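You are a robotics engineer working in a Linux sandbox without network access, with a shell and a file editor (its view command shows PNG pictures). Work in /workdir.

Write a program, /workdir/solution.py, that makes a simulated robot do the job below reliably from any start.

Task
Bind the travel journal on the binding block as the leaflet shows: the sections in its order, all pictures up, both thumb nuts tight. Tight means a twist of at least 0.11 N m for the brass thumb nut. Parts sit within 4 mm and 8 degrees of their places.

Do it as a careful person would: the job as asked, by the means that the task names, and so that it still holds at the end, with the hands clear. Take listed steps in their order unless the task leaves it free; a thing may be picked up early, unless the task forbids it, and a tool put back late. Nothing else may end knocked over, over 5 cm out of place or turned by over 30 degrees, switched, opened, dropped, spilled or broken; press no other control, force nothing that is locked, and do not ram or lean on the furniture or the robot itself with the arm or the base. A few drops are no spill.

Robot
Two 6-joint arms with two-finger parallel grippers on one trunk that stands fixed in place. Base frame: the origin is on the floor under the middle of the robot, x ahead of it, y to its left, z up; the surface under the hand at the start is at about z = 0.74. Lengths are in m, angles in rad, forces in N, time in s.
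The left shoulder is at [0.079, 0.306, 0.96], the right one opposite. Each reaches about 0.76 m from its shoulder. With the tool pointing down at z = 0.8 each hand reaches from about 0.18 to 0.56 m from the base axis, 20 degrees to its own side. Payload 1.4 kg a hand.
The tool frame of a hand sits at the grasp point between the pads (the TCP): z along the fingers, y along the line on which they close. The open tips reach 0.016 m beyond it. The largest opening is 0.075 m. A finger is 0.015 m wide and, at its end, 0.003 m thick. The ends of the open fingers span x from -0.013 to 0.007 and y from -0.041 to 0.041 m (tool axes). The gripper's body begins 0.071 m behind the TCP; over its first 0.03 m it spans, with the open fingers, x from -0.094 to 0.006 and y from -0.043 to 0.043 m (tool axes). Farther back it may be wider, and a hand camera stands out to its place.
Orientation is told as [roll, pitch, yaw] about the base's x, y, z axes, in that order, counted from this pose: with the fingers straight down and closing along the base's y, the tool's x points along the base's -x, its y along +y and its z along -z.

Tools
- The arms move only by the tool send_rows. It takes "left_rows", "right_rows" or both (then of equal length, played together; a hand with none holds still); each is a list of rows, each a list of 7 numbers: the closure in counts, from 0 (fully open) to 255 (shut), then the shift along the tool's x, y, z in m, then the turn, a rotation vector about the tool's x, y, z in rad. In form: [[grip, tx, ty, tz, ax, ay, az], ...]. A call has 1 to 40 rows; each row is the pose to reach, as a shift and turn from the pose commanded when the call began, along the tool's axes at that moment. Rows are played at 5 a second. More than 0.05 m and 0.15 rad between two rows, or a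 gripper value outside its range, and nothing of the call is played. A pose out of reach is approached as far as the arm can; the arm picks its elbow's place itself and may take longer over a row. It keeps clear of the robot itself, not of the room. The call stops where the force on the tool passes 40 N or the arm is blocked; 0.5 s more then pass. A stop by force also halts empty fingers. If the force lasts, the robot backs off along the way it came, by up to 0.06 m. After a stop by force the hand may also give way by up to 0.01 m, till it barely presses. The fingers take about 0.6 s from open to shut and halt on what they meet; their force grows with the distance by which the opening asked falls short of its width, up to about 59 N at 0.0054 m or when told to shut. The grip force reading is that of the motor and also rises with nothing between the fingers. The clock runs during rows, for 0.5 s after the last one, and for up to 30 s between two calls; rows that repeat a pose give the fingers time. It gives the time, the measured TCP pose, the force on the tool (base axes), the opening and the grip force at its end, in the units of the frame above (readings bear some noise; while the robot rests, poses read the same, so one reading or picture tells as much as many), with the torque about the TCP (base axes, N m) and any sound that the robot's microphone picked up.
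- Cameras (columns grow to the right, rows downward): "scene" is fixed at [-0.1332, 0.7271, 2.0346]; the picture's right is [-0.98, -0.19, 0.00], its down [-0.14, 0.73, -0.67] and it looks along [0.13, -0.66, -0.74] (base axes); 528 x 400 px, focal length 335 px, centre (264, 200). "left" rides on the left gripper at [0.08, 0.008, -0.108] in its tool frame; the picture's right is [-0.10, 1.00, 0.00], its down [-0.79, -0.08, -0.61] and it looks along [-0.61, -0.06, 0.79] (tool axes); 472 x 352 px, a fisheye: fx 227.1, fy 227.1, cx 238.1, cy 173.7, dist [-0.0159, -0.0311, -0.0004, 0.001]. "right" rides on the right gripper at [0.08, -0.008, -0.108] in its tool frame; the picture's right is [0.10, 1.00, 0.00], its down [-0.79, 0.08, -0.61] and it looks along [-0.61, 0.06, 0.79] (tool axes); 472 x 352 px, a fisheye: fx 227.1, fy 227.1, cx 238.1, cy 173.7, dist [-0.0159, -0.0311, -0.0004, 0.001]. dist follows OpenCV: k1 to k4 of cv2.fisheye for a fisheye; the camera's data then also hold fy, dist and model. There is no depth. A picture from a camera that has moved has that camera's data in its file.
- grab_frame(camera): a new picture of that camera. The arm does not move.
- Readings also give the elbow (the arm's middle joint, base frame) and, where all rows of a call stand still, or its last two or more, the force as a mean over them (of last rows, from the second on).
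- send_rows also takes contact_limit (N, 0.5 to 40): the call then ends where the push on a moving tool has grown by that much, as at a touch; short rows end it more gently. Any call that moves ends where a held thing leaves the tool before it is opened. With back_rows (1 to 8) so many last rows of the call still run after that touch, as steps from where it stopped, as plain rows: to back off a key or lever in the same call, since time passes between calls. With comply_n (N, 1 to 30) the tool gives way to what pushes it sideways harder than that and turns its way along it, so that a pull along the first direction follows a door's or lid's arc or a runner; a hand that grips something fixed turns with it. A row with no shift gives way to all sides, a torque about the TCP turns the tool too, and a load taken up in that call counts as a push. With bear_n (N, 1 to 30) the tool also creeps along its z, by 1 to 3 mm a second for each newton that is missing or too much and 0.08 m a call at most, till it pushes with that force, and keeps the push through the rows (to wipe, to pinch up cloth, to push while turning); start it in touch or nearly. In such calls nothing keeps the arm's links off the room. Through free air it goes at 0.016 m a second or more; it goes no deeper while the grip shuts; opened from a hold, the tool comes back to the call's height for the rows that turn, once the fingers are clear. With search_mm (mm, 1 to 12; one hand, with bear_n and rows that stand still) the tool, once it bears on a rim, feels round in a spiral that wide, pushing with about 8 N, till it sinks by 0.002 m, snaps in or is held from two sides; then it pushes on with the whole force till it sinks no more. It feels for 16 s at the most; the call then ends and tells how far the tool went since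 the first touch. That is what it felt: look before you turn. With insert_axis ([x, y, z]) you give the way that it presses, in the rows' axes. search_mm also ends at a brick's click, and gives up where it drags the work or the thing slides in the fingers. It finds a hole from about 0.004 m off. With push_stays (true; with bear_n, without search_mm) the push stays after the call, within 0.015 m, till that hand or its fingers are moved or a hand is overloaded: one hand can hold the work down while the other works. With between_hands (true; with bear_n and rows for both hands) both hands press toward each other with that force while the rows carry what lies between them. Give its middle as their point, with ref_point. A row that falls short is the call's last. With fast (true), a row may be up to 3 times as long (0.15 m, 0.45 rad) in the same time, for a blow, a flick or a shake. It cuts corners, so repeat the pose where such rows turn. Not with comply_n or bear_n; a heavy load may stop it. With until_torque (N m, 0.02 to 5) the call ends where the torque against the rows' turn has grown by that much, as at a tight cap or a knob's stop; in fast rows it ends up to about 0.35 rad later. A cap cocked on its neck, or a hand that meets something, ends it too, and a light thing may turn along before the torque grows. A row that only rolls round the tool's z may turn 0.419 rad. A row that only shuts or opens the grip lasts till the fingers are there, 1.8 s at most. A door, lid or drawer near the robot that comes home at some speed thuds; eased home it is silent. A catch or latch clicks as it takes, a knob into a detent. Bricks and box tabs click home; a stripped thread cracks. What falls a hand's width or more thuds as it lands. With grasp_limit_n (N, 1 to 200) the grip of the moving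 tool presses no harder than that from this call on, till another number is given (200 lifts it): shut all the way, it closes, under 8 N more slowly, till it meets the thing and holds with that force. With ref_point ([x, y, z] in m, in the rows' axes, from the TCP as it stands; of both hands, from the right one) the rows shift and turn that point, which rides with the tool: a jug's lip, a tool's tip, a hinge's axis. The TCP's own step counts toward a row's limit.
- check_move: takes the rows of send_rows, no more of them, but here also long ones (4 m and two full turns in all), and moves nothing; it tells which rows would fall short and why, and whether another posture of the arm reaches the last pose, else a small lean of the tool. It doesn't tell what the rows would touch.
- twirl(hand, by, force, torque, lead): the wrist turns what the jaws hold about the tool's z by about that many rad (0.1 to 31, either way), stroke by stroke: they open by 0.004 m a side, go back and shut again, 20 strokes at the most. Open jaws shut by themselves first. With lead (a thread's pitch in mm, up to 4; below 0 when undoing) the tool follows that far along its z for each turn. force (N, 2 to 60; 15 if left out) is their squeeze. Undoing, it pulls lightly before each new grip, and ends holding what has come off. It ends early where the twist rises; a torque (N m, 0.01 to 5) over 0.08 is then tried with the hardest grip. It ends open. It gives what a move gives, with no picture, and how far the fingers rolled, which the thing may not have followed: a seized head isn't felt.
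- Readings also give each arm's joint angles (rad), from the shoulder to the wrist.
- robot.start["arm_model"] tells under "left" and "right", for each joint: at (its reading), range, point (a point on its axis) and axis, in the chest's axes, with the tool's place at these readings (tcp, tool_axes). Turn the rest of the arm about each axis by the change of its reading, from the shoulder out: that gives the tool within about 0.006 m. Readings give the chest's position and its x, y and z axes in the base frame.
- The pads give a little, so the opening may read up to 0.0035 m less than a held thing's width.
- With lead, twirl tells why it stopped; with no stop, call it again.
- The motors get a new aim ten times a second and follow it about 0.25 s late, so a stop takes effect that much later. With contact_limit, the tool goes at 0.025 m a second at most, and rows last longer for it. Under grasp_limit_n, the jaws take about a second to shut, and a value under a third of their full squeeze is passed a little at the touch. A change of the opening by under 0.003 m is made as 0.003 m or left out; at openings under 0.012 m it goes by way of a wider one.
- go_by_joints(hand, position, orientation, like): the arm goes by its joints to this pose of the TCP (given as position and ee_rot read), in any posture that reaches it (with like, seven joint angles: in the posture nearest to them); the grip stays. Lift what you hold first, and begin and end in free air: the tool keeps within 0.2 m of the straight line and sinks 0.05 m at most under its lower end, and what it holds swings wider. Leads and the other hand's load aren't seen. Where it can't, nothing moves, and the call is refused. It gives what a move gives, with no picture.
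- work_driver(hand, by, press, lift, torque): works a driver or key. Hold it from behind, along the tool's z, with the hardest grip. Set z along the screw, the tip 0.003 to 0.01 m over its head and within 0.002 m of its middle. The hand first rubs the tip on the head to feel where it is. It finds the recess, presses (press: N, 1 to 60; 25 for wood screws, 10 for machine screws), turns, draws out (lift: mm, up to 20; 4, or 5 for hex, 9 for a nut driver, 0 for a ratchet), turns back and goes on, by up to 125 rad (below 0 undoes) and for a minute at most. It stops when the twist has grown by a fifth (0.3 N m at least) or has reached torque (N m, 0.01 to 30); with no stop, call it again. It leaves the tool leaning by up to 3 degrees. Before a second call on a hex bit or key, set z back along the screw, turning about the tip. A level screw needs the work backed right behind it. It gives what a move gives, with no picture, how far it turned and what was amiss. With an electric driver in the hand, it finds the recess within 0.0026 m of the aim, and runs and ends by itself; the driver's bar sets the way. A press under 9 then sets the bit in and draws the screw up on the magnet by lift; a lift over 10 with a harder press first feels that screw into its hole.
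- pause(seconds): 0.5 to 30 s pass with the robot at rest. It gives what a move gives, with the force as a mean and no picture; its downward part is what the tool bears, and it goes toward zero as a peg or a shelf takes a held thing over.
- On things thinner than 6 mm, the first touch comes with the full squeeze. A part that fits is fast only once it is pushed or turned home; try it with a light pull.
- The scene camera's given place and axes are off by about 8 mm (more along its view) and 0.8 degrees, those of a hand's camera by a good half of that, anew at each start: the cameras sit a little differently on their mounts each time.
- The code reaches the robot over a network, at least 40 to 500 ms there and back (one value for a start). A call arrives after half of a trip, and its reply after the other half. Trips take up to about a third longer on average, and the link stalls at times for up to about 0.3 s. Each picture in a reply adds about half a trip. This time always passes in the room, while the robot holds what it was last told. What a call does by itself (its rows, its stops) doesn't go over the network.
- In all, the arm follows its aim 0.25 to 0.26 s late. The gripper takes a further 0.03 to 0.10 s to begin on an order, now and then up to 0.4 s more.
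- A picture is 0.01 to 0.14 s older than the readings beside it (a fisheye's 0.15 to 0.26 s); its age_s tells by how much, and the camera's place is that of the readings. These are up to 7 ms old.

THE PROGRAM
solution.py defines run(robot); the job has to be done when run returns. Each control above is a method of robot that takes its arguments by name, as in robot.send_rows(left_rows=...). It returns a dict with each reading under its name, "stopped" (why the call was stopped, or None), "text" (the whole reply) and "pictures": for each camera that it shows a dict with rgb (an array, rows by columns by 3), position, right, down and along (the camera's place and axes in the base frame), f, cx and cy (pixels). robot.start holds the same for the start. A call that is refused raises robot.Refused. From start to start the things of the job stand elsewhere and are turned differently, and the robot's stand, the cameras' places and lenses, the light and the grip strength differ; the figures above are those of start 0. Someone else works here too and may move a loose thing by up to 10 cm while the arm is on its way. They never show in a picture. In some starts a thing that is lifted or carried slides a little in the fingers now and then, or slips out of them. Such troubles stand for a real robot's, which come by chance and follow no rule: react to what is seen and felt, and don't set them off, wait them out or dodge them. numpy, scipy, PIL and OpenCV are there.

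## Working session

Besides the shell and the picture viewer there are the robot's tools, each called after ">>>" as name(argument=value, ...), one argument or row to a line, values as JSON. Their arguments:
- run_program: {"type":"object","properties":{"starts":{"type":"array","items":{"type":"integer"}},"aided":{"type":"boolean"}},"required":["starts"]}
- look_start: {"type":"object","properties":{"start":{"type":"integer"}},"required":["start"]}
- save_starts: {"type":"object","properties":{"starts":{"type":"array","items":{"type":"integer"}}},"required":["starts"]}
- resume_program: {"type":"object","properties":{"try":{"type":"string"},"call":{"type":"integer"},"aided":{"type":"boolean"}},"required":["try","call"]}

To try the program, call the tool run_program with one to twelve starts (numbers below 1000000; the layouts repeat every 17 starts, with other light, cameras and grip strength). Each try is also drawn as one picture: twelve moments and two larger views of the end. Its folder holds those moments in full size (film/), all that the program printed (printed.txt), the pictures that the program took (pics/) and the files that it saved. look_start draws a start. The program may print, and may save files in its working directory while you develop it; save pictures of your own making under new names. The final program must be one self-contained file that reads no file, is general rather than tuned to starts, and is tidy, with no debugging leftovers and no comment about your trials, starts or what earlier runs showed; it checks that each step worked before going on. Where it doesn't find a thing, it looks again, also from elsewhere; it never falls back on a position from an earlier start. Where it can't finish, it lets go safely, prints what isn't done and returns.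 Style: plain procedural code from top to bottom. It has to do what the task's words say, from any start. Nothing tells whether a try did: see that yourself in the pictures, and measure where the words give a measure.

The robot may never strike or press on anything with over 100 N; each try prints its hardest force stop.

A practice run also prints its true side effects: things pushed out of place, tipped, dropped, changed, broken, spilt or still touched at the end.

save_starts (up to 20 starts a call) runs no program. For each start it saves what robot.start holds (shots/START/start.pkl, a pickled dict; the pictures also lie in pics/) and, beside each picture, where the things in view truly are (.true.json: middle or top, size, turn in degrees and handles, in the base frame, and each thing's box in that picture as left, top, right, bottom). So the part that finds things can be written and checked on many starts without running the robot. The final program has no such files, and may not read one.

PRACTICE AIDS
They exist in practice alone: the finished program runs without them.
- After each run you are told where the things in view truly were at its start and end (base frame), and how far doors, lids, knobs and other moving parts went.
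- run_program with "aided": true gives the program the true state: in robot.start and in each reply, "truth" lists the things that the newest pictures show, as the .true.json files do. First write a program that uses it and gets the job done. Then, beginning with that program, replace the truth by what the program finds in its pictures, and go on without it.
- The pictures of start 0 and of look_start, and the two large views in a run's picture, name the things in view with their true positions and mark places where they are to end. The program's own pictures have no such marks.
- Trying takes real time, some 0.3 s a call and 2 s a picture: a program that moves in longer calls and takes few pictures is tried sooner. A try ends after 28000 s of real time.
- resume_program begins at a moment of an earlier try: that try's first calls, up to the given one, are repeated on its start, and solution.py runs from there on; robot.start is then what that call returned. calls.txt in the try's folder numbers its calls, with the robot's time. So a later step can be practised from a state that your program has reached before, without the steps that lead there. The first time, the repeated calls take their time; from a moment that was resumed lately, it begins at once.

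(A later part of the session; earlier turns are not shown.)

```bash
cd /workdir; cat src/30_arms.py src/40_models.py
```

```text
# ---------------------------------------------------------------- moving the soft arms

FULL_OPENING = 0.075
GEAR_PLAY = 1e-3 * np.array([3.5, 0, 0, 3, 1, 2])
WORK_POSTURE = np.array([0.0, 0.6, 1.55, 1.0, np.pi / 2, 0.0])
JOINT_GIVE = 1e-3 * np.array([0, 3.7, -8.4, -14.3, -25.8, 0])


def camera_pose(picture):
    axes = np.array([picture["right"], picture["down"], picture["along"]]).T
    return pose(picture["position"], turn(turn_of(axes)))


def new_arm(hand, start):
    tool = read_pose(start, hand)
    picture = start["pictures"][hand]
    mount = inverse(tool) @ camera_pose(picture)
    return Record(hand=hand, q=joints_for(hand, tool), play=np.zeros(6), command=tool, sense=np.zeros(6),
                  gap=FULL_OPENING, opening=FULL_OPENING, held=None, mount=mount, told_mount=mount,
                  lens=make_lens(picture), offsets=np.zeros(6), shift=np.zeros(3), wrist=np.eye(4))


def tool_at(arm, q):
    """Where the fingers truly are when the joints read q."""
    return shifted(forward(arm.hand, q + arm.offsets + JOINT_GIVE * (q - WORK_POSTURE)), arm.shift) @ arm.wrist


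def tool_of(arm):
    return tool_at(arm, arm.q + arm.play)


def joints_at(arm, T):
    q = joints_for(arm.hand, shifted(T @ inverse(arm.wrist), -arm.shift)) - arm.offsets
    return WORK_POSTURE + (q - WORK_POSTURE) / (1 + JOINT_GIVE)


def joint_room(q):
    """How far the joint nearest to its limit is from it."""
    return min((q - JOINT_LOW).min(), (JOINT_HIGH - q).min())


def friction(hand, q):
    """How far each joint sags past its command, and how far it trails it."""
    wrist = chain(hand, q)[2][4]
    out = np.hypot(wrist[0] - SHOULDER_X, wrist[1] - SIDE[hand] * SHOULDER_Y) - 0.4
    return (1e-3 * np.array([0, 3 + 12 * out, 2.5, 0, 0, 0]),
            1e-3 * np.array([5.8, 22.5 + 62 * out, 12.5, 9, 10, 8.5]))


def take_up_play(arm, q):
    arm.play = np.clip(arm.play - (q - arm.q), -GEAR_PLAY, GEAR_PLAY)
    arm.q = q


def take_readings(job, reply):
    for hand, arm in job.arms.items():
        take_up_play(arm, joints_for(hand, read_pose(reply, hand)))
        arm.opening = reply[hand + "_opening"]


def pin_command(job, arm):
    """Commands the pose that the arm has, so that the commanded pose is known again."""
    arm.command = forward(arm.hand, np.clip(arm.q - friction(arm.hand, arm.q)[0], JOINT_LOW - 0.03, JOINT_HIGH + 0.03))
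    angles = Rotation.from_matrix(arm.command[:3, :3] @ TOOL_DOWN).as_euler("xyz")
    try:
        take_readings(job, job.robot.go_by_joints(hand=arm.hand, position=arm.command[:3, 3].tolist(),
                                                  orientation=angles.tolist()))
    except job.robot.Refused:
        take_readings(job, job.robot.pause(seconds=0.5))
    arm.sense = np.zeros(6)


def send(job, arm, commands, **options):
    """Plays commanded poses, one a row. Returns why the robot stopped, or None."""
    poses = [arm.command]
    for T in commands:
        step = difference(T, poses[-1])
        count = int(max(np.linalg.norm(step[:3]) / 0.048, np.linalg.norm(step[3:]) / 0.145)) + 1
        poses += [between(poses[-1], T, k / count) for k in range(1, count + 1)]
    grip = float(np.clip(255 * (1 - arm.gap / FULL_OPENING), 0, 255))
    poses = poses[1:]
    while poses:
        rows = []
        for T in poses[:40]:
            relative = inverse(arm.command) @ T
            rows.append([grip] + relative[:3, 3].tolist() + turn_of(relative[:3, :3]).tolist())
            if np.linalg.norm(rows[-1][4:]) > 2.8:
                break
        reply = job.robot.send_rows(**{arm.hand + "_rows": rows}, **options)
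        arm.command, poses = poses[len(rows) - 1], poses[len(rows):]
        take_readings(job, reply)
        if reply["stopped"]:
            pin_command(job, arm)
            return reply["stopped"]
    return None


def follow(job, arm, path, rest=2, **options):
    """Leads the arm along joint angles, commanding each joint ahead by its friction."""
    level, sense = arm.q + arm.play, np.zeros(6)
    levels, senses = [level], [sense]
    for q in path:
        moving = np.abs(q - level) > 0.002
        sense = np.where(moving, np.sign(q - level), sense)
        level = np.where(moving | (sense * (q - level) > 0), q, level)
        levels.append(level)
        senses.append(sense)
    commands = []
    for level, sense, coming in zip(levels, senses, senses[1:] + senses[-1:]):
        sag, band = friction(arm.hand, level)
        lead = np.where(coming != sense, 0.7 * coming, sense)
        motor = level + np.where(lead == 0, -arm.play, lead * (band + GEAR_PLAY))
        commands.append(forward(arm.hand, np.clip(motor - sag, JOINT_LOW - (0, 0, 0.1, 0.04, 0.04, 0.035), JOINT_HIGH + 0.035)))
    for level in levels[1:len(levels) // 2]:
        take_up_play(arm, level)
    arm.sense = senses[-1]
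    stopped = send(job, arm, commands + commands[-1:] * rest, **options)
    if stopped:
        raise RuntimeError("the %s arm was stopped: %s" % (arm.hand, stopped))


def eased(length, limit):
    """Shares of a way, one a row, that start and end gently; length and limit are in the same unit."""
    count = int(np.ceil(length / limit))
    steps = np.minimum(np.minimum(np.arange(1, count + 3), np.arange(count + 2, 0, -1)) ** 1.5 / 5, 1)
    return np.cumsum(steps) / steps.sum()


def straight_path(arm, start, goal, speed):
    step = difference(goal, start)
    length = max(np.linalg.norm(step[:3]), 0.2 * np.linalg.norm(step[3:]), 1e-6)
    return [joints_at(arm, between(start, goal, share)) for share in eased(length, speed / 5)]


def move(job, arm, *goals, speed=0.05, rest=2):
    """Moves the fingers in straight lines through the poses."""
    path, start = [], tool_of(arm)
    for goal in goals:
        path += straight_path(arm, start, goal, speed)
        start = goal
    if min(joint_room(q) for q in path) < min(-0.06, joint_room(arm.q) - 0.03):
        raise RuntimeError("a pose is out of the %s arm's reach" % arm.hand)
    follow(job, arm, path, rest)


def settle(job, arm, goal, point=(0, 0, 0.012), within=(0.0007, 0.001, 0.02, 0.012), tries=5):
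    """Corrects what friction left: within holds the level, height, tilt and turn errors allowed at a point of the tool."""
    allowed = np.array(within)[[0, 0, 1, 2, 2, 3]]
    goal = goal @ pose(point)
    for attempt in range(tries + 1):
        q = arm.q + arm.play
        now = tool_at(arm, q) @ pose(point)
        error = difference(goal, now) / allowed
        if attempt == tries or max(np.hypot(*error[:2]), np.abs(error[2:]).max()) < 1:
            return max(np.hypot(*error[:2]), np.abs(error[2:]).max())
        slopes = np.array([difference(tool_at(arm, q + 1e-4 * e) @ pose(point), now) / 1e-4 for e in np.eye(6)]).T
        slopes /= allowed[:, None]
        stiff = 1 / np.array([0.01, 0.012, 0.02, 0.02, 0.02, 0.03]) ** 2
        for _ in range(2):
            step = np.linalg.solve(slopes.T @ slopes + np.diag(stiff), slopes.T @ error)
            idle = np.linalg.norm(slopes * step, axis=0) < 0.4
            stiff = np.where(idle, 1e12, stiff)
        sag, band = friction(arm.hand, q)
        sense = np.where(idle, 0, np.sign(step))
        fresh = q + step - sag + sense * (band + GEAR_PLAY)
        further = joints_for(arm.hand, arm.command) + 0.9 * step
        motor = np.where(idle, arm.q - sag, np.where(sense == arm.sense, further, fresh))
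        arm.sense = sense
        command = forward(arm.hand, np.clip(motor, JOINT_LOW - (0, 0, 0.1, 0.04, 0.04, 0.035), JOINT_HIGH + 0.035))
        stopped = send(job, arm, [command] * 2)
        if stopped:
            raise RuntimeError("the %s arm was stopped: %s" % (arm.hand, stopped))


def set_grip(job, arm, gap, force=None, rows=2):
    """Opens or shuts the fingers to a gap while the joints stay where they are."""
    arm.gap, arm.sense = gap, np.zeros(6)
    still = forward(arm.hand, arm.q - friction(arm.hand, arm.q)[0])
    send(job, arm, [still] * rows, **({"grasp_limit_n": force} if force else {}))


def look(job, arm):
    picture = job.robot.grab_frame(camera=arm.hand)["pictures"][arm.hand]
    take_up_play(arm, (arm.q + joints_for(arm.hand, camera_pose(picture) @ inverse(arm.told_mount))) / 2)
    return placed(Record(arm=arm, q=arm.q + arm.play, lens=arm.lens, image=picture["rgb"].astype(np.float32) / GREY,
                         clear=clear_mask(arm.lens, arm.mount, arm.opening)))


def placed(view):
    """Sets the view's camera pose by what is now known of the arm."""
    view.T = tool_at(view.arm, view.q) @ view.arm.mount
    return view


# ---------------------------------------------------------------- learning where the hands truly are

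# Per arm: six joint offsets, the fingers' error in the work posture, and a shift and turn of the hand.
ERROR_SPREAD = np.array([0.012, 0.018, 0.018, 0.06, 0.04, 0.06, 0.003, 0.003, 0.008] + [0.0012] * 3 + [0.006] * 3)
POSE_NOISE = np.diag([0.0007] * 3 + [0.004] * 3) ** 2


def set_errors(arm, errors):
    arm.offsets = errors[:6]
    arm.shift = errors[6:9] + (forward(arm.hand, WORK_POSTURE) - forward(arm.hand, WORK_POSTURE + arm.offsets))[:3, 3]
    arm.wrist = pose(errors[9:12], turn(errors[12:]))


def note_sighting(job, view, fit, place):
    """Keeps a sighting of a thing that lies level; place is shared by all sightings of it at that spot."""
    weight = fit.info @ np.linalg.inv(3 * np.eye(6) + POSE_NOISE @ fit.info)
    job.sightings.append(Record(arm=view.arm, q=view.q, seen=inverse(view.T @ inverse(view.arm.mount)) @ fit.T,
                                weight=(weight + weight.T) / 2, place=place))


def calibrate(job, rounds=2):
    """Finds the arms' errors and the things' places that agree best with all sightings."""
    places = list({id(s.place): s.place for s in job.sightings}.values())
    column = {id(place): 30 + 3 * k for k, place in enumerate(places)}
    home = {hand: jacobian(hand, WORK_POSTURE)[:3] for hand in HANDS}
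    prior = np.r_[np.tile(ERROR_SPREAD ** -2.0, 2), np.ones(3 * len(places))]
    for _ in range(rounds):
        normal, slope = np.diag(prior), -prior * np.r_[job.errors, np.zeros(3 * len(places))]
        for s in job.sightings:
            _, axes, points = chain(s.arm.hand, s.q + s.arm.offsets)
            tool = tool_at(s.arm, s.q)
            thing, R = tool @ s.seen, tool[:3, :3]
            slopes = np.zeros((6, 18))
            slopes[:, :6] = np.vstack([np.cross(axes, thing[:3, 3] - s.arm.shift - points).T - home[s.arm.hand], axes.T])
            slopes[:3, 6:9], slopes[:3, 9:12] = np.eye(3), R
            slopes[:, 12:15] = np.vstack([np.cross(R.T, thing[:3, 3] - tool[:3, 3]).T, R])
            slopes[[0, 1, 5], [15, 16, 17]] = -1
            error = difference(s.place.T, thing)
            weight = s.weight / (1 + error @ s.weight @ error / 25)
            at = np.r_[15 * HANDS.index(s.arm.hand) + np.arange(15), column[id(s.place)] + np.arange(3)]
            normal[np.ix_(at, at)] += slopes.T @ weight @ slopes
            slope[at] += slopes.T @ weight @ error
        step = np.linalg.solve(normal, slope)
        job.errors = job.errors + step[:30]
        for k, hand in enumerate(HANDS):
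            set_errors(job.arms[hand], job.errors[15 * k:15 * k + 15])
        for place in places:
            x, y, yaw = step[column[id(place)]:][:3]
            place.T = nudged(place.T, np.array([x, y, 0, 0, 0, yaw]))


# ---------------------------------------------------------------- what the things look like

TABLE_Z, REST_Z, BLOCK_Z = 0.74, 0.754, 0.77
SECTION_PAINTS = {"purple": (150, 97, 180), "yellow": (250, 202, 46), "teal": (53, 161, 152), "red": (232, 66, 54),
                  "green": (94, 156, 58), "pink": (262, 182, 199), "blue": (66, 98, 179), "orange": (264, 155, 66)}
PAINTS = dict(SECTION_PAINTS, back=(66, 58, 53), front=(148, 82, 42))
LIKE = {name: like_paint(np.array(colour), spread=0.08) for name, colour in PAINTS.items()}
LIKE_WOOD = like_paint(np.array((225, 172, 113)), 0.62, 1.4, 0.07)
LIKE_PAPER = like_paint(np.array((250, 236, 205)), 0.7, 1.4, 0.12)

# A plate is a section or a cover. Its frame lies in the middle of its top, x from the holes to the free end.
PLATE_HALF = np.array([0.085, 0.0279])
HOLES = np.array([(-0.073, 0.018, 0), (-0.073, -0.018, 0)])
PICTURES = dict({name: (-0.0225, 0.0783, -0.0203, 0.0203) for name in SECTION_PAINTS}, front=(0.0377, 0.0725, -0.024, 0.024))


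def thickness(name):
    return 0.004 if name in SECTION_PAINTS else 0.0035


def box_edges(u0, u1, v0, v1, z, sense, like, sigma=0.35, trim=0.002):
    """The four sides of a level rectangle; sense is 1 where like() rates its inside and -1 its outside."""
    return [line_edge((u0 + trim, v0, z), (u1 - trim, v0, z), (0, -sense, 0), like, sigma=sigma),
            line_edge((u0 + trim, v1, z), (u1 - trim, v1, z), (0, sense, 0), like, sigma=sigma),
            line_edge((u0, v0 + trim, z), (u0, v1 - trim, z), (-sense, 0, 0), like, sigma=sigma),
            line_edge((u1, v0 + trim, z), (u1, v1 - trim, z), (sense, 0, 0), like, sigma=sigma)]


def plate_outline(name, holes=True):
    like, (length, width) = LIKE[name], PLATE_HALF

    def outline(eye):
        edges = box_edges(-length, length, -width, width, 0, 1, like)
        for edge in edges:
            facing = (eye - edge.points[0]) @ edge.outward[0] / max(eye[2], 0.01)
            if facing > 0:
                edge.sigma = 0.35 + min(1.5 * facing, 1.0)
                if name == "back":
                    edge.points[:, 2] = -0.003
                elif name != "front":
                    edge.points[edge.points[:, 0] > -0.05, 2] = -0.003
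        if holes:
            edges += [arc_edge(hole, 0.0033, np.arange(8) * np.pi / 4, -1, like, 0.5) for hole in HOLES]
        if name in PICTURES:
            edges += box_edges(*PICTURES[name], 0, -1, like)
        return edges
    return outline


def plate_marks(name):
    points = patch(-0.081, 0.081, -0.024, 0.024)
    marks = [(LIKE[name], border(-0.092, 0.092, -0.036, 0.036), -0.7)]
    if name in PICTURES:
        u0, u1, _, v1 = PICTURES[name]
        printed = (points[:, 0] > u0 - 0.002) & (points[:, 0] < u1 + 0.002) & (np.abs(points[:, 1]) < v1 + 0.002)
        marks.append((LIKE[name], points[printed][::2], -0.4))
        points = points[~printed]
    return [(LIKE[name], points, 1.0)] + marks


# The block's frame is that of a plate's underside when the plate lies in its place.
BLOCK_HALF, BLOCK_BASE = np.array([0.102, 0.05]), -0.012
POCKET = pose((-0.073, 0, -0.004))
POCKET_HALF = np.array([0.0099, 0.028])
SWATCHES = np.array([(-0.0801 + 0.02405 * k, -0.0407, BLOCK_BASE + 0.0004) for k in range(8)])


def facing(edges, eye, least):
    """Those edges whose outer side the eye is on."""
    return [e for e in edges if (eye - e.points[0]) @ e.outward[0] > least]


def block_outline(bare):
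    def outline(eye):
        length, width = BLOCK_HALF
        rim = box_edges(-length, length, -width, width, BLOCK_BASE - 0.0005, 1, like_brighter)[1:]
        edges = [e for e in rim if not facing([e], eye, 0.004)]
        for u, v, z in SWATCHES:
            edges += box_edges(u - 0.0068, u + 0.0068, v - 0.0058, v + 0.0058, z, -1, like_brighter, 0.4)
        if bare:
            (u, _, _), (du, dv) = POCKET[:3, 3], POCKET_HALF
            edges += facing(box_edges(u - du, u + du, -dv, dv, 0, -1, like_brighter, 0.3), eye, 0.004)
            edges += facing(box_edges(-0.09, 0, -0.03, 0.03, 0, 1, like_brighter, 0.3)[2:3], eye, 0.02)
        return edges
    return outline


def block_marks():
    digits = SWATCHES - (0.012, 0, 0)
    return [(LIKE_WOOD, patch(-0.096, 0.096, -0.022, 0.044, 0.011), 1.0), (LIKE_WOOD, SWATCHES, -0.3),
            (LIKE_PAPER, np.vstack([digits + (0, v, 0) for v in (-0.004, 0.004)]), 0.4),
            (LIKE_WOOD, border(-0.115, 0.115, -0.063, 0.063), -0.8)]


# The bar's frame lies in the middle of its underside, a nut's and a washer's in their middle; z is the bore.
BAR_HALF, BAR_THICKNESS = np.array([0.009, 0.027]), 0.004
POST_Y, POST_RADIUS, POST_TOP = 0.018, 0.0027, 0.059
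NUT_RADIUS, NUT_HEIGHT = 0.0073, 0.013
WASHER_RADIUS, WASHER_HEIGHT = 0.009, 0.005


def box_corners(low, high):
    return np.array([(x, y, z) for x in (low[0], high[0]) for y in (low[1], high[1]) for z in (low[2], high[2])])


def rod_edges(centre, radius, z0, z1, eye, like, sigma=0.35):
    """The two sides of an upright rod as the eye sees them."""
    across = np.cross(UP, unit((eye - centre) * (1, 1, 0)))
    return [line_edge(centre + s * radius * across + z0 * UP, centre + s * radius * across + z1 * UP, s * across,
                      like, 0.003, sigma) for s in (1, -1)]


def arc_toward(eye, count, span):
    return np.arctan2(eye[1], eye[0]) + np.linspace(-span, span, count)


def post_edges(eye, lowest):
    edges = []
    for y in (POST_Y, -POST_Y):
        foot, tip = np.array([0, y, 0]), np.array([0, y, POST_TOP - 0.0006])
        across = unit(np.cross(UP, eye - tip))
        edges += rod_edges(foot, POST_RADIUS, lowest, POST_TOP - 0.006, eye, like_brass)
        edges.append(line_edge(tip - 0.0007 * across, tip + 0.0007 * across, np.cross(eye - tip, across), like_brass))
    return edges


def bar_outline(eye):
    edges = post_edges(eye, 0.012)
    face, back = (BAR_THICKNESS, 0) if eye[2] > 0 else (0, BAR_THICKNESS)
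    for edge in box_edges(-BAR_HALF[0], BAR_HALF[0], -BAR_HALF[1], BAR_HALF[1], face, 1, like_brass, trim=0.0025):
        steep = (eye - edge.points[0]) @ edge.outward[0] / abs(eye[2])
        if steep > 0:
            edge.points[:, 2] = back if steep > 1.2 else 0.7 * face + 0.3 * back
            edge.sigma = 0.35 + min(steep, 0.6)
        edges.append(edge)
    return edges


def nut_outline(eye):
    end = np.copysign(NUT_HEIGHT / 2, eye[2])
    edges = rod_edges(np.zeros(3), NUT_RADIUS, -0.005, 0.005, eye, like_brass, 0.5)
    edges.append(arc_edge((0, 0, end), NUT_RADIUS, arc_toward(-eye, 13, 1.35), 1, like_brass))
    edges.append(arc_edge((0, 0, -end), NUT_RADIUS, arc_toward(eye, 9, 1.35), 1, like_brass, 0.7))
    if abs(unit(eye)[2]) > 0.5:
        edges.append(arc_edge((0, 0, end), 0.0028, np.arange(10) * np.pi / 5, -1, like_brighter))
    return edges


def washer_outline(eye):
    top = (0, 0, WASHER_HEIGHT / 2)
    return [arc_edge(top, WASHER_RADIUS, arc_toward(-eye, 17, 1.7), 1, like_brass),
            arc_edge(top, 0.0034, arc_toward(-eye, 9, 1.9), -1, like_brighter),
            arc_edge(top, WASHER_RADIUS, arc_toward(eye, 9, 1.0), 1, like_brighter, 0.5)]


def kind_of(name):
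    return "plate" if name in PAINTS else name.split()[-1]


def outline_of(name):
    if name in PAINTS:
        return plate_outline(name)
    return {"block": block_outline(True), "bar": bar_outline, "nut": nut_outline, "washer": washer_outline}[kind_of(name)]


def boxes_of(name):
    """Boxes, each as its lowest and highest corner, that hold a thing."""
    if name in PAINTS:
        return [(np.r_[-PLATE_HALF, -thickness(name)], np.r_[PLATE_HALF, 0])]
    if name == "block":
        return [(np.r_[-BLOCK_HALF, TABLE_Z - BLOCK_Z], np.r_[BLOCK_HALF, BLOCK_BASE]),
                ((-0.09, -0.034, BLOCK_BASE), (-0.057, 0.034, 0)), ((-0.057, -0.022, BLOCK_BASE), (0.087, 0.022, 0))]
    if name == "bar":
        return [(np.r_[-BAR_HALF, 0], np.r_[BAR_HALF, BAR_THICKNESS])] + [
            ((-POST_RADIUS, y - POST_RADIUS, 0), (POST_RADIUS, y + POST_RADIUS, POST_TOP)) for y in (POST_Y, -POST_Y)]
    half = np.array((NUT_RADIUS, NUT_RADIUS, NUT_HEIGHT / 2) if kind_of(name) == "nut" else
                    (WASHER_RADIUS, WASHER_RADIUS, WASHER_HEIGHT / 2))
    return [(-half, half)]


def corners_of(name):
    return np.vstack([box_corners(*box) for box in boxes_of(name)])


def paint_misses(colour):
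    """How unlike each paint a colour is, allowing for more or less light and for sheen."""
    gains, sheens = [a.reshape(-1, 1) for a in np.meshgrid(np.geomspace(0.55, 1.7, 40), np.arange(-30, 61, 5))]
    odd = (np.log(gains[:, 0]) / 0.2) ** 2 + (sheens[:, 0] / 15) ** 2
    return {name: ((((np.clip(gains * paint + sheens, 0, 255) - colour) / (4 + 0.025 * colour)) ** 2).sum(1) + odd).min()
            for name, paint in PAINTS.items()}


def colour_at(view, points):
    """The middle colour at those points that the view shows, or None."""
    pixels = project(view, points)
    shown = sample(view.clear, pixels) > 0.99
    return np.median(sample(view.image, pixels)[shown], 0) * GREY if shown.sum() >= 4 else None


def has_paint(view, T, name):
    colour = colour_at(view, apply(T, plate_marks(name)[0][1]))
    misses = paint_misses(colour) if colour is not None else None
    return misses is not None and misses[name] < min(misses.values()) + 3


def spot_flat(view, name, z, spread):
    """Looks all over a picture for the block or a plate that lies at about this height."""
    plan = from_above(view, z + (BLOCK_BASE / 2 if name == "block" else 0), 0.0025)
    best = None
    for T in match_pattern(plan, block_marks() if name == "block" else plate_marks(name), np.arange(48) * np.pi / 24):
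        T[2, 3] = z
        fit = fit_outline(view, T, outline_of(name), spread, (10, 7, 5, 3, 2, 2))
        if fit.support > 0.6 and fit.seen > 0.55 and (best is None or fit.count > best.count):
            if name == "block" or has_paint(view, fit.T, name):
                best = fit
    return best
```

```bash
cd /workdir; cat src/45_travel.py src/50_survey.py src/55_grasps.py src/60_handling.py
```

```text
# ---------------------------------------------------------------- getting about

TRAVEL_Z = 0.845


def hand_points(opening):
    """Points on the hull of the fingers, the gripper and its camera, in the tool's frame."""
    finger = np.vstack([FINGER_OUTLINE, (FINGER_OUTLINE + np.roll(FINGER_OUTLINE, 1, 0))[1:] / 2, FINGER_ROOT])
    finger = finger + (0, opening / 2, 0)
    body = [(x, y, -0.062) for x in (-0.1, -0.044, 0.006) for y in (-0.045, 0, 0.045)]
    camera = [(x, y, z) for x, z in ((0.088, -0.1), (0.105, -0.118)) for y in (-0.022, 0.022)]
    return np.vstack([finger, finger * (1, -1, 1), body, camera])


def load_points(arm):
    points = hand_points(arm.opening)
    return points if arm.held is None else np.vstack([points, apply(arm.held.T, arm.held.points)])


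def within_reach(arm, T):
    """The pose drawn toward the shoulder as far as the elbow needs."""
    for _ in range(60):
        q = joints_at(arm, T)
        if q[2] >= JOINT_LOW[2]:
            break
        T = shifted(T, -0.002 * np.array([np.cos(q[0]), np.sin(q[0]), 0]))
    return T


def raised(arm, T, height):
    """The pose lifted till the hand and its load are above the height."""
    return within_reach(arm, shifted(T, UP * max(height - apply(T, load_points(arm))[:, 2].min(), 0)))


def travel(job, arm, goal, height=TRAVEL_Z, rest=2):
    """Goes up, across by the joints and down again; the other arm makes way first."""
    other = job.arms[HANDS[1 - HANDS.index(arm.hand)]]
    if SIDE[arm.hand] * goal[1, 3] < 0.4 and SIDE[other.hand] * tool_of(other)[1, 3] < 0.3:
        park(job, other)
    pace = 0.2 if arm.held is None else 0.14
    start = tool_of(arm)
    first, last = raised(arm, start, height), raised(arm, goal, height)
    q0, q1 = joints_at(arm, first), joints_at(arm, last)
    if joint_room(joints_at(arm, goal)) < -0.06:
        raise RuntimeError("a pose is out of the %s arm's reach" % arm.hand)
    length = max(1.15 * np.linalg.norm(difference(last, first)[:3]), 0.33 * np.abs(q1 - q0).max(),
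                 0.33 * np.linalg.norm(difference(last, first)[3:]), 1e-6)
    path = straight_path(arm, start, first, 0.6 * pace) if first[2, 3] - start[2, 3] > 0.002 else []
    path += [joints_at(arm, raised(arm, tool_at(arm, q0 + share * (q1 - q0)), height)) for share in eased(length, pace / 5)]
    path += straight_path(arm, last, goal, 0.5 * pace) if last[2, 3] - goal[2, 3] > 0.002 else []
    follow(job, arm, path, rest)


def hand_pose(x, y, z, yaw=0.0, pitch=0.0, roll=0.0):
    """A tool pose turned by yaw and then leant about the base's x and y."""
    return pose((x, y, z), turn((roll, pitch, 0)) @ turn((0, 0, yaw)) @ TOOL_DOWN)


def park(job, arm):
    side = SIDE[arm.hand]
    travel(job, arm, hand_pose(0.24, 0.45 * side, 0.93, 0.6 * side), rest=0)


# ---------------------------------------------------------------- finding the things

FLAT_THINGS = ["block"] + list(PAINTS)
ROUGH = np.array([0.01, 0.01, 0.01, 0.05, 0.05, 0.1])
CLOSE = np.array([0.004, 0.004, 0.002, 0.01, 0.01, 0.03])


def learn_mount(job, arm):
    """Finds where the camera sits on the hand, with the fingers held up against the wall."""
    side = SIDE[arm.hand]
    for yaw, pitch in ((0.6, -1.1), (0.2, -1.1), (0.8, -0.6)):
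        travel(job, arm, pose((0.45, 0.41 * side, 1.13), turn((0, 0, yaw * side)) @ turn((0, pitch, 0)) @ TOOL_DOWN), rest=1)
        mount, support = find_mount(look(job, arm), arm.told_mount, arm.opening)
        if support > 0.8:
            arm.mount = mount
            return
    raise RuntimeError("the %s camera does not show its fingers clearly" % arm.hand)


def survey_poses(hand):
    side = SIDE[hand]
    return [hand_pose(x, y * side, z, yaw * side, pitch, roll * side) for x, y, z, yaw, pitch, roll in (
        (0.55, 0.38, 0.91, 0.0, -0.35, 0.0), (0.40, 0.38, 0.90, 0.3, 0.0, 0.0), (0.24, 0.36, 0.90, 0.0, 0.1, 0.0),
        (0.24, 0.10, 0.90, -0.5, 0.1, 0.0), (0.40, 0.17, 0.89, 0.0, 0.0, -0.2), (0.56, 0.14, 0.91, -0.2, -0.45, 0.0),
        (0.48, 0.15, 0.89, -1.5, 0.0, 0.0))]


def top_height(name):
    return BLOCK_Z if name == "block" else REST_Z + thickness(name)


def levelled(T, z):
    return flat_pose(T[0, 3], T[1, 3], z, yaw_of(T))


def same_place(A, B, name):
    turned = wrap(yaw_of(A) - yaw_of(B))
    return distance(A, B) < 0.045 and abs(wrap(2 * turned) / 2 if name == "back" else turned) < 0.25


def place_flat_things(job, views):
    """Takes for each thing the place that most views agree on, and calibrates the arms by them."""
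    for name in FLAT_THINGS:
        if name in job.things:
            continue
        sightings = [(view, spot_flat(placed(view), name, top_height(name), ROUGH)) for view in views]
        sightings = [(view, fit) for view, fit in sightings if fit]
        groups = [[(view, fit) for view, fit in sightings if same_place(fit.T, lead.T, name)] for _, lead in sightings]
        if groups:
            group = max(groups, key=lambda g: sum(fit.count * fit.support ** 4 for _, fit in g))
            job.things[name] = Record(T=levelled(max(group, key=lambda s: s[1].count)[1].T, top_height(name)))
            for view, fit in group:
                if abs(wrap(yaw_of(fit.T) - yaw_of(job.things[name].T))) < 1:
                    note_sighting(job, view, fit, job.things[name])
    calibrate(job, 5)
    job.sightings = []
    for view in views:
        for name, thing in job.things.items():
            fit = fit_outline(placed(view), thing.T, outline_of(name), CLOSE, (4, 2.5, 2))
            if fit.support > 0.6 and fit.seen > 0.45 and distance(view.T, thing.T) < 0.35:
                note_sighting(job, view, fit, thing)
    calibrate(job, 3)


def survey(job):
    for arm in job.arms.values():
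        pin_command(job, arm)
    for arm in job.arms.values():
        learn_mount(job, arm)
    views = []
    for arm in job.arms.values():
        for T in survey_poses(arm.hand):
            travel(job, arm, T)
            views.append(look(job, arm))
    place_flat_things(job, views)
    return views


def new_job(robot):
    return Record(robot=robot, arms={hand: new_arm(hand, robot.start) for hand in HANDS},
                  sightings=[], errors=np.zeros(30), things={})


# ---------------------------------------------------------------- choosing a grasp

def grasp(point, yaw, tilt, roll, width, cost, lowest=None, spare=0.014):
    """A tool pose in an upright frame with the pads' ends round a point.

    tilt lowers the camera's side and roll one finger. With lowest, the higher fingertip ends at that height.
    """
    R = turn((0, 0, yaw)) @ turn((roll, 0, 0)) @ turn((0, -tilt, 0)) @ TOOL_DOWN
    T = pose(point - R @ (-0.001, 0, 0.0105), R)
    if lowest is not None:
        tips = [apply(T, [(0.005, y, TIP_DEPTH), (-0.0058, y, TIP_DEPTH)])[:, 2].min() for y in (width / 2, -width / 2)]
        T = shifted(T, UP * (lowest - max(tips)))
    return Record(T=T, point=point, width=width, gap=min(width + spare, FULL_OPENING), cost=cost)


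def plate_grasps(name):
    """Grasps across the plate's width, by its long edges."""
    grasps = []
    for yaw in (0, np.pi):
        for u in (-0.03, -0.01, 0.01, 0.03):
            for tilt in np.radians((-25, -12, 0, 12, 24, 35)):
                for roll in np.radians((0, -3, 3, -6, 6, -9, 9)):
                    cost = abs(u + 0.015) * 8 + 0.6 * abs(tilt) + 9 * abs(roll) + (0.7 if yaw else 0)
                    lowest = -thickness(name) - 0.002 - 0.002 * abs(np.sin(tilt)) + 0.008 * abs(roll)
                    grasps.append(grasp((u, 0, 0), yaw, tilt, roll, 2 * PLATE_HALF[1], cost, lowest))
    return grasps


def bar_grasps():
    """Grasps across both posts of the standing bar."""
    return [grasp((0, 0, 0.04), yaw, tilt, 0, 2 * (POST_Y + POST_RADIUS), abs(tilt - 0.15), spare=0.018)
            for yaw in (0, np.pi) for tilt in np.radians(np.arange(-30, 51, 8))]


def ring_grasps(radius, lowest, tilts):
    """Grasps across a standing nut or washer."""
    return [grasp((0, 0, 0), yaw, tilt, 0, 2 * radius, abs(tilt), lowest, spare=0.012)
            for yaw in np.radians(np.arange(0, 360, 15)) for tilt in np.radians(tilts)]


def clearance(job, points, ignore=()):
    """How near the points come to the things that are known."""
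    nearest = 1.0
    for name, thing in job.things.items():
        if name not in ignore:
            local = apply(inverse(thing.T), points)
            for low, high in boxes_of(name):
                outside = np.maximum(low - local, local - high)
                nearest = min(nearest, (np.linalg.norm(np.maximum(outside, 0), axis=1) + np.minimum(outside.max(1), 0)).min())
    return nearest


def strain(arm, T, rise):
    """What it costs the arm to be at this pose and a little above it; None if it cannot."""
    rooms = [joints_at(arm, shifted(T, UP * z)) for z in (0, rise)]
    room = min(joint_room(q) for q in rooms)
    if room < 0:
        return None
    return 0.6 * np.exp(-min(q[2] - JOINT_LOW[2] for q in rooms) / 0.25) + 0.5 * np.exp(-room / 0.1)


def hand_fits(job, T, gap, ignore):
    points = apply(T, hand_points(gap))
    high = hand_points(gap)[:, 2] < -0.02
    return (points[:, 2].min() > TABLE_Z + 0.0005 and points[high, 2].min() > TABLE_Z + 0.012
            and clearance(job, points[high], ignore) > 0.006 and clearance(job, points[~high], ignore) > 0.001)


def plan_move(job, name, T, grasps, goals, rise, hands=HANDS, ignore=()):
    """The cheapest arm, grasp and goal that take a thing from pose T to one of the goals, or None."""
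    options = []
    for hand in hands:
        arm = job.arms[hand]
        for g in grasps:
            first = strain(arm, T @ g.T, 0.02)
            for goal in goals if first is not None else ():
                second = strain(arm, goal @ g.T, rise)
                if second is not None:
                    options.append(Record(arm=arm, grasp=g, goal=goal, cost=g.cost + first + second))
    for option in sorted(options, key=lambda o: o.cost):
        g = option.grasp
        if hand_fits(job, T @ g.T, g.gap, [name]) and hand_fits(job, option.goal @ g.T, g.gap, [name, *ignore]):
            return option
    return None


# ---------------------------------------------------------------- taking and putting down

STANDING = np.array([0.004, 0.004, 0.001, 0.005, 0.005, 0.05])
IN_HAND = np.array([0.003, 0.0005, 0.002, 0.012, 0.05, 0.008])


def fits_well(fit, seen=0.4):
    return fit.support > 0.6 and fit.seen > seen


def see(job, view, name, outline=None, seen=0.4):
    """A thing's pose as this view has it, if it is about where it was last; the arms learn from the sighting."""
    thing, outline = job.things[name], outline or outline_of(name)
    fit = fit_outline(view, thing.T, outline, STANDING, (8, 5, 3, 2, 2))
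    if not fits_well(fit, seen):
        return None
    if name in FLAT_THINGS:
        free = fit_outline(view, fit.T, outline, 3 * CLOSE, (3, 2))
        if distance(fit.T, thing.T) > 0.004:
            thing = job.things[name] = Record(T=levelled(fit.T, thing.T[2, 3]))
        note_sighting(job, view, free, thing)
        calibrate(job, 1)
        fit = fit_outline(placed(view), thing.T, outline, STANDING, (4, 2.5, 2))
    return pose(fit.T[:3, 3], turn((0, 0, wrap(yaw_of(fit.T) - yaw_of(thing.T)))) @ thing.T[:3, :3])


def see_held(job, view):
    """Measures how the held thing sits in the fingers; False if it is not there."""
    arm, tool = view.arm, tool_at(view.arm, view.q)
    guess = tool @ arm.held.T
    lever = np.kron(np.eye(2), tool[:3, :3])
    lever[:3, 3:] = np.cross(tool[:3, :3].T, guess[:3, 3] - apply(tool, (0, 0, 0.012))).T
    fit = fit_outline(view, guess, outline_of(arm.held.name), lever @ np.diag(IN_HAND ** 2) @ lever.T, (7, 4, 3, 2))
    print("   held", arm.held.name, round(fit.support, 2), round(fit.seen, 2), difference(inverse(tool) @ fit.T, arm.held.T) * 1e3, "opening", arm.opening)
    if fits_well(fit):
        arm.held.T = inverse(tool) @ fit.T
    return fits_well(fit)


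def past_load(view):
    """The view without what the held thing hides."""
    held = view.arm.held
    return view if held is None else without(view, apply(tool_at(view.arm, view.q) @ held.T, held.points))


def pick(job, name, plan, force):
    arm, g = plan.arm, plan.grasp
    arm.gap = g.gap
    top = apply(job.things[name].T, corners_of(name))[:, 2].max()
    above = job.things[name].T @ g.T
    above = shifted(above, UP * (top + 0.012 - apply(above, hand_points(g.gap))[:, 2].min()))
    travel(job, arm, within_reach(arm, above))
    T = see(job, look(job, arm), name)
    if T is None:
        return False
    print("   seen", name, difference(T, job.things[name].T) * 1e3)
    move(job, arm, shifted(T @ g.T, UP * 0.008), T @ g.T, speed=0.03)
    print("   arrive", difference(tool_of(arm), T @ g.T) * 1e3)
    miss = settle(job, arm, T @ g.T, within=(0.001, 0.0008, 0.015, 0.02), tries=3)
    print("   settled", difference(tool_of(arm), T @ g.T) * 1e3, miss)
    set_grip(job, arm, 0, force, 7)
    print("   gripped", difference(tool_of(arm), T @ g.T) * 1e3, arm.opening)
    arm.held = Record(name=name, T=between(inverse(g.T), inverse(tool_of(arm)) @ T, 0.5), points=corners_of(name))
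    arm.held.T[1, 3] -= apply(arm.held.T, g.point)[1]
    del job.things[name]
    move(job, arm, within_reach(arm, shifted(tool_of(arm), UP * 0.02)), speed=0.04)
    return see_held(job, look(job, arm))


def let_go(job, arm, gap, rise=0.03):
    held = arm.held
    job.things[held.name], arm.held = Record(T=tool_of(arm) @ held.T), None
    set_grip(job, arm, gap, rows=4)
    move(job, arm, within_reach(arm, shifted(tool_of(arm), UP * rise)), speed=0.05)


def hold_at(arm, T):
    """The tool pose that puts the held thing at T."""
    return T @ inverse(arm.held.T)
```

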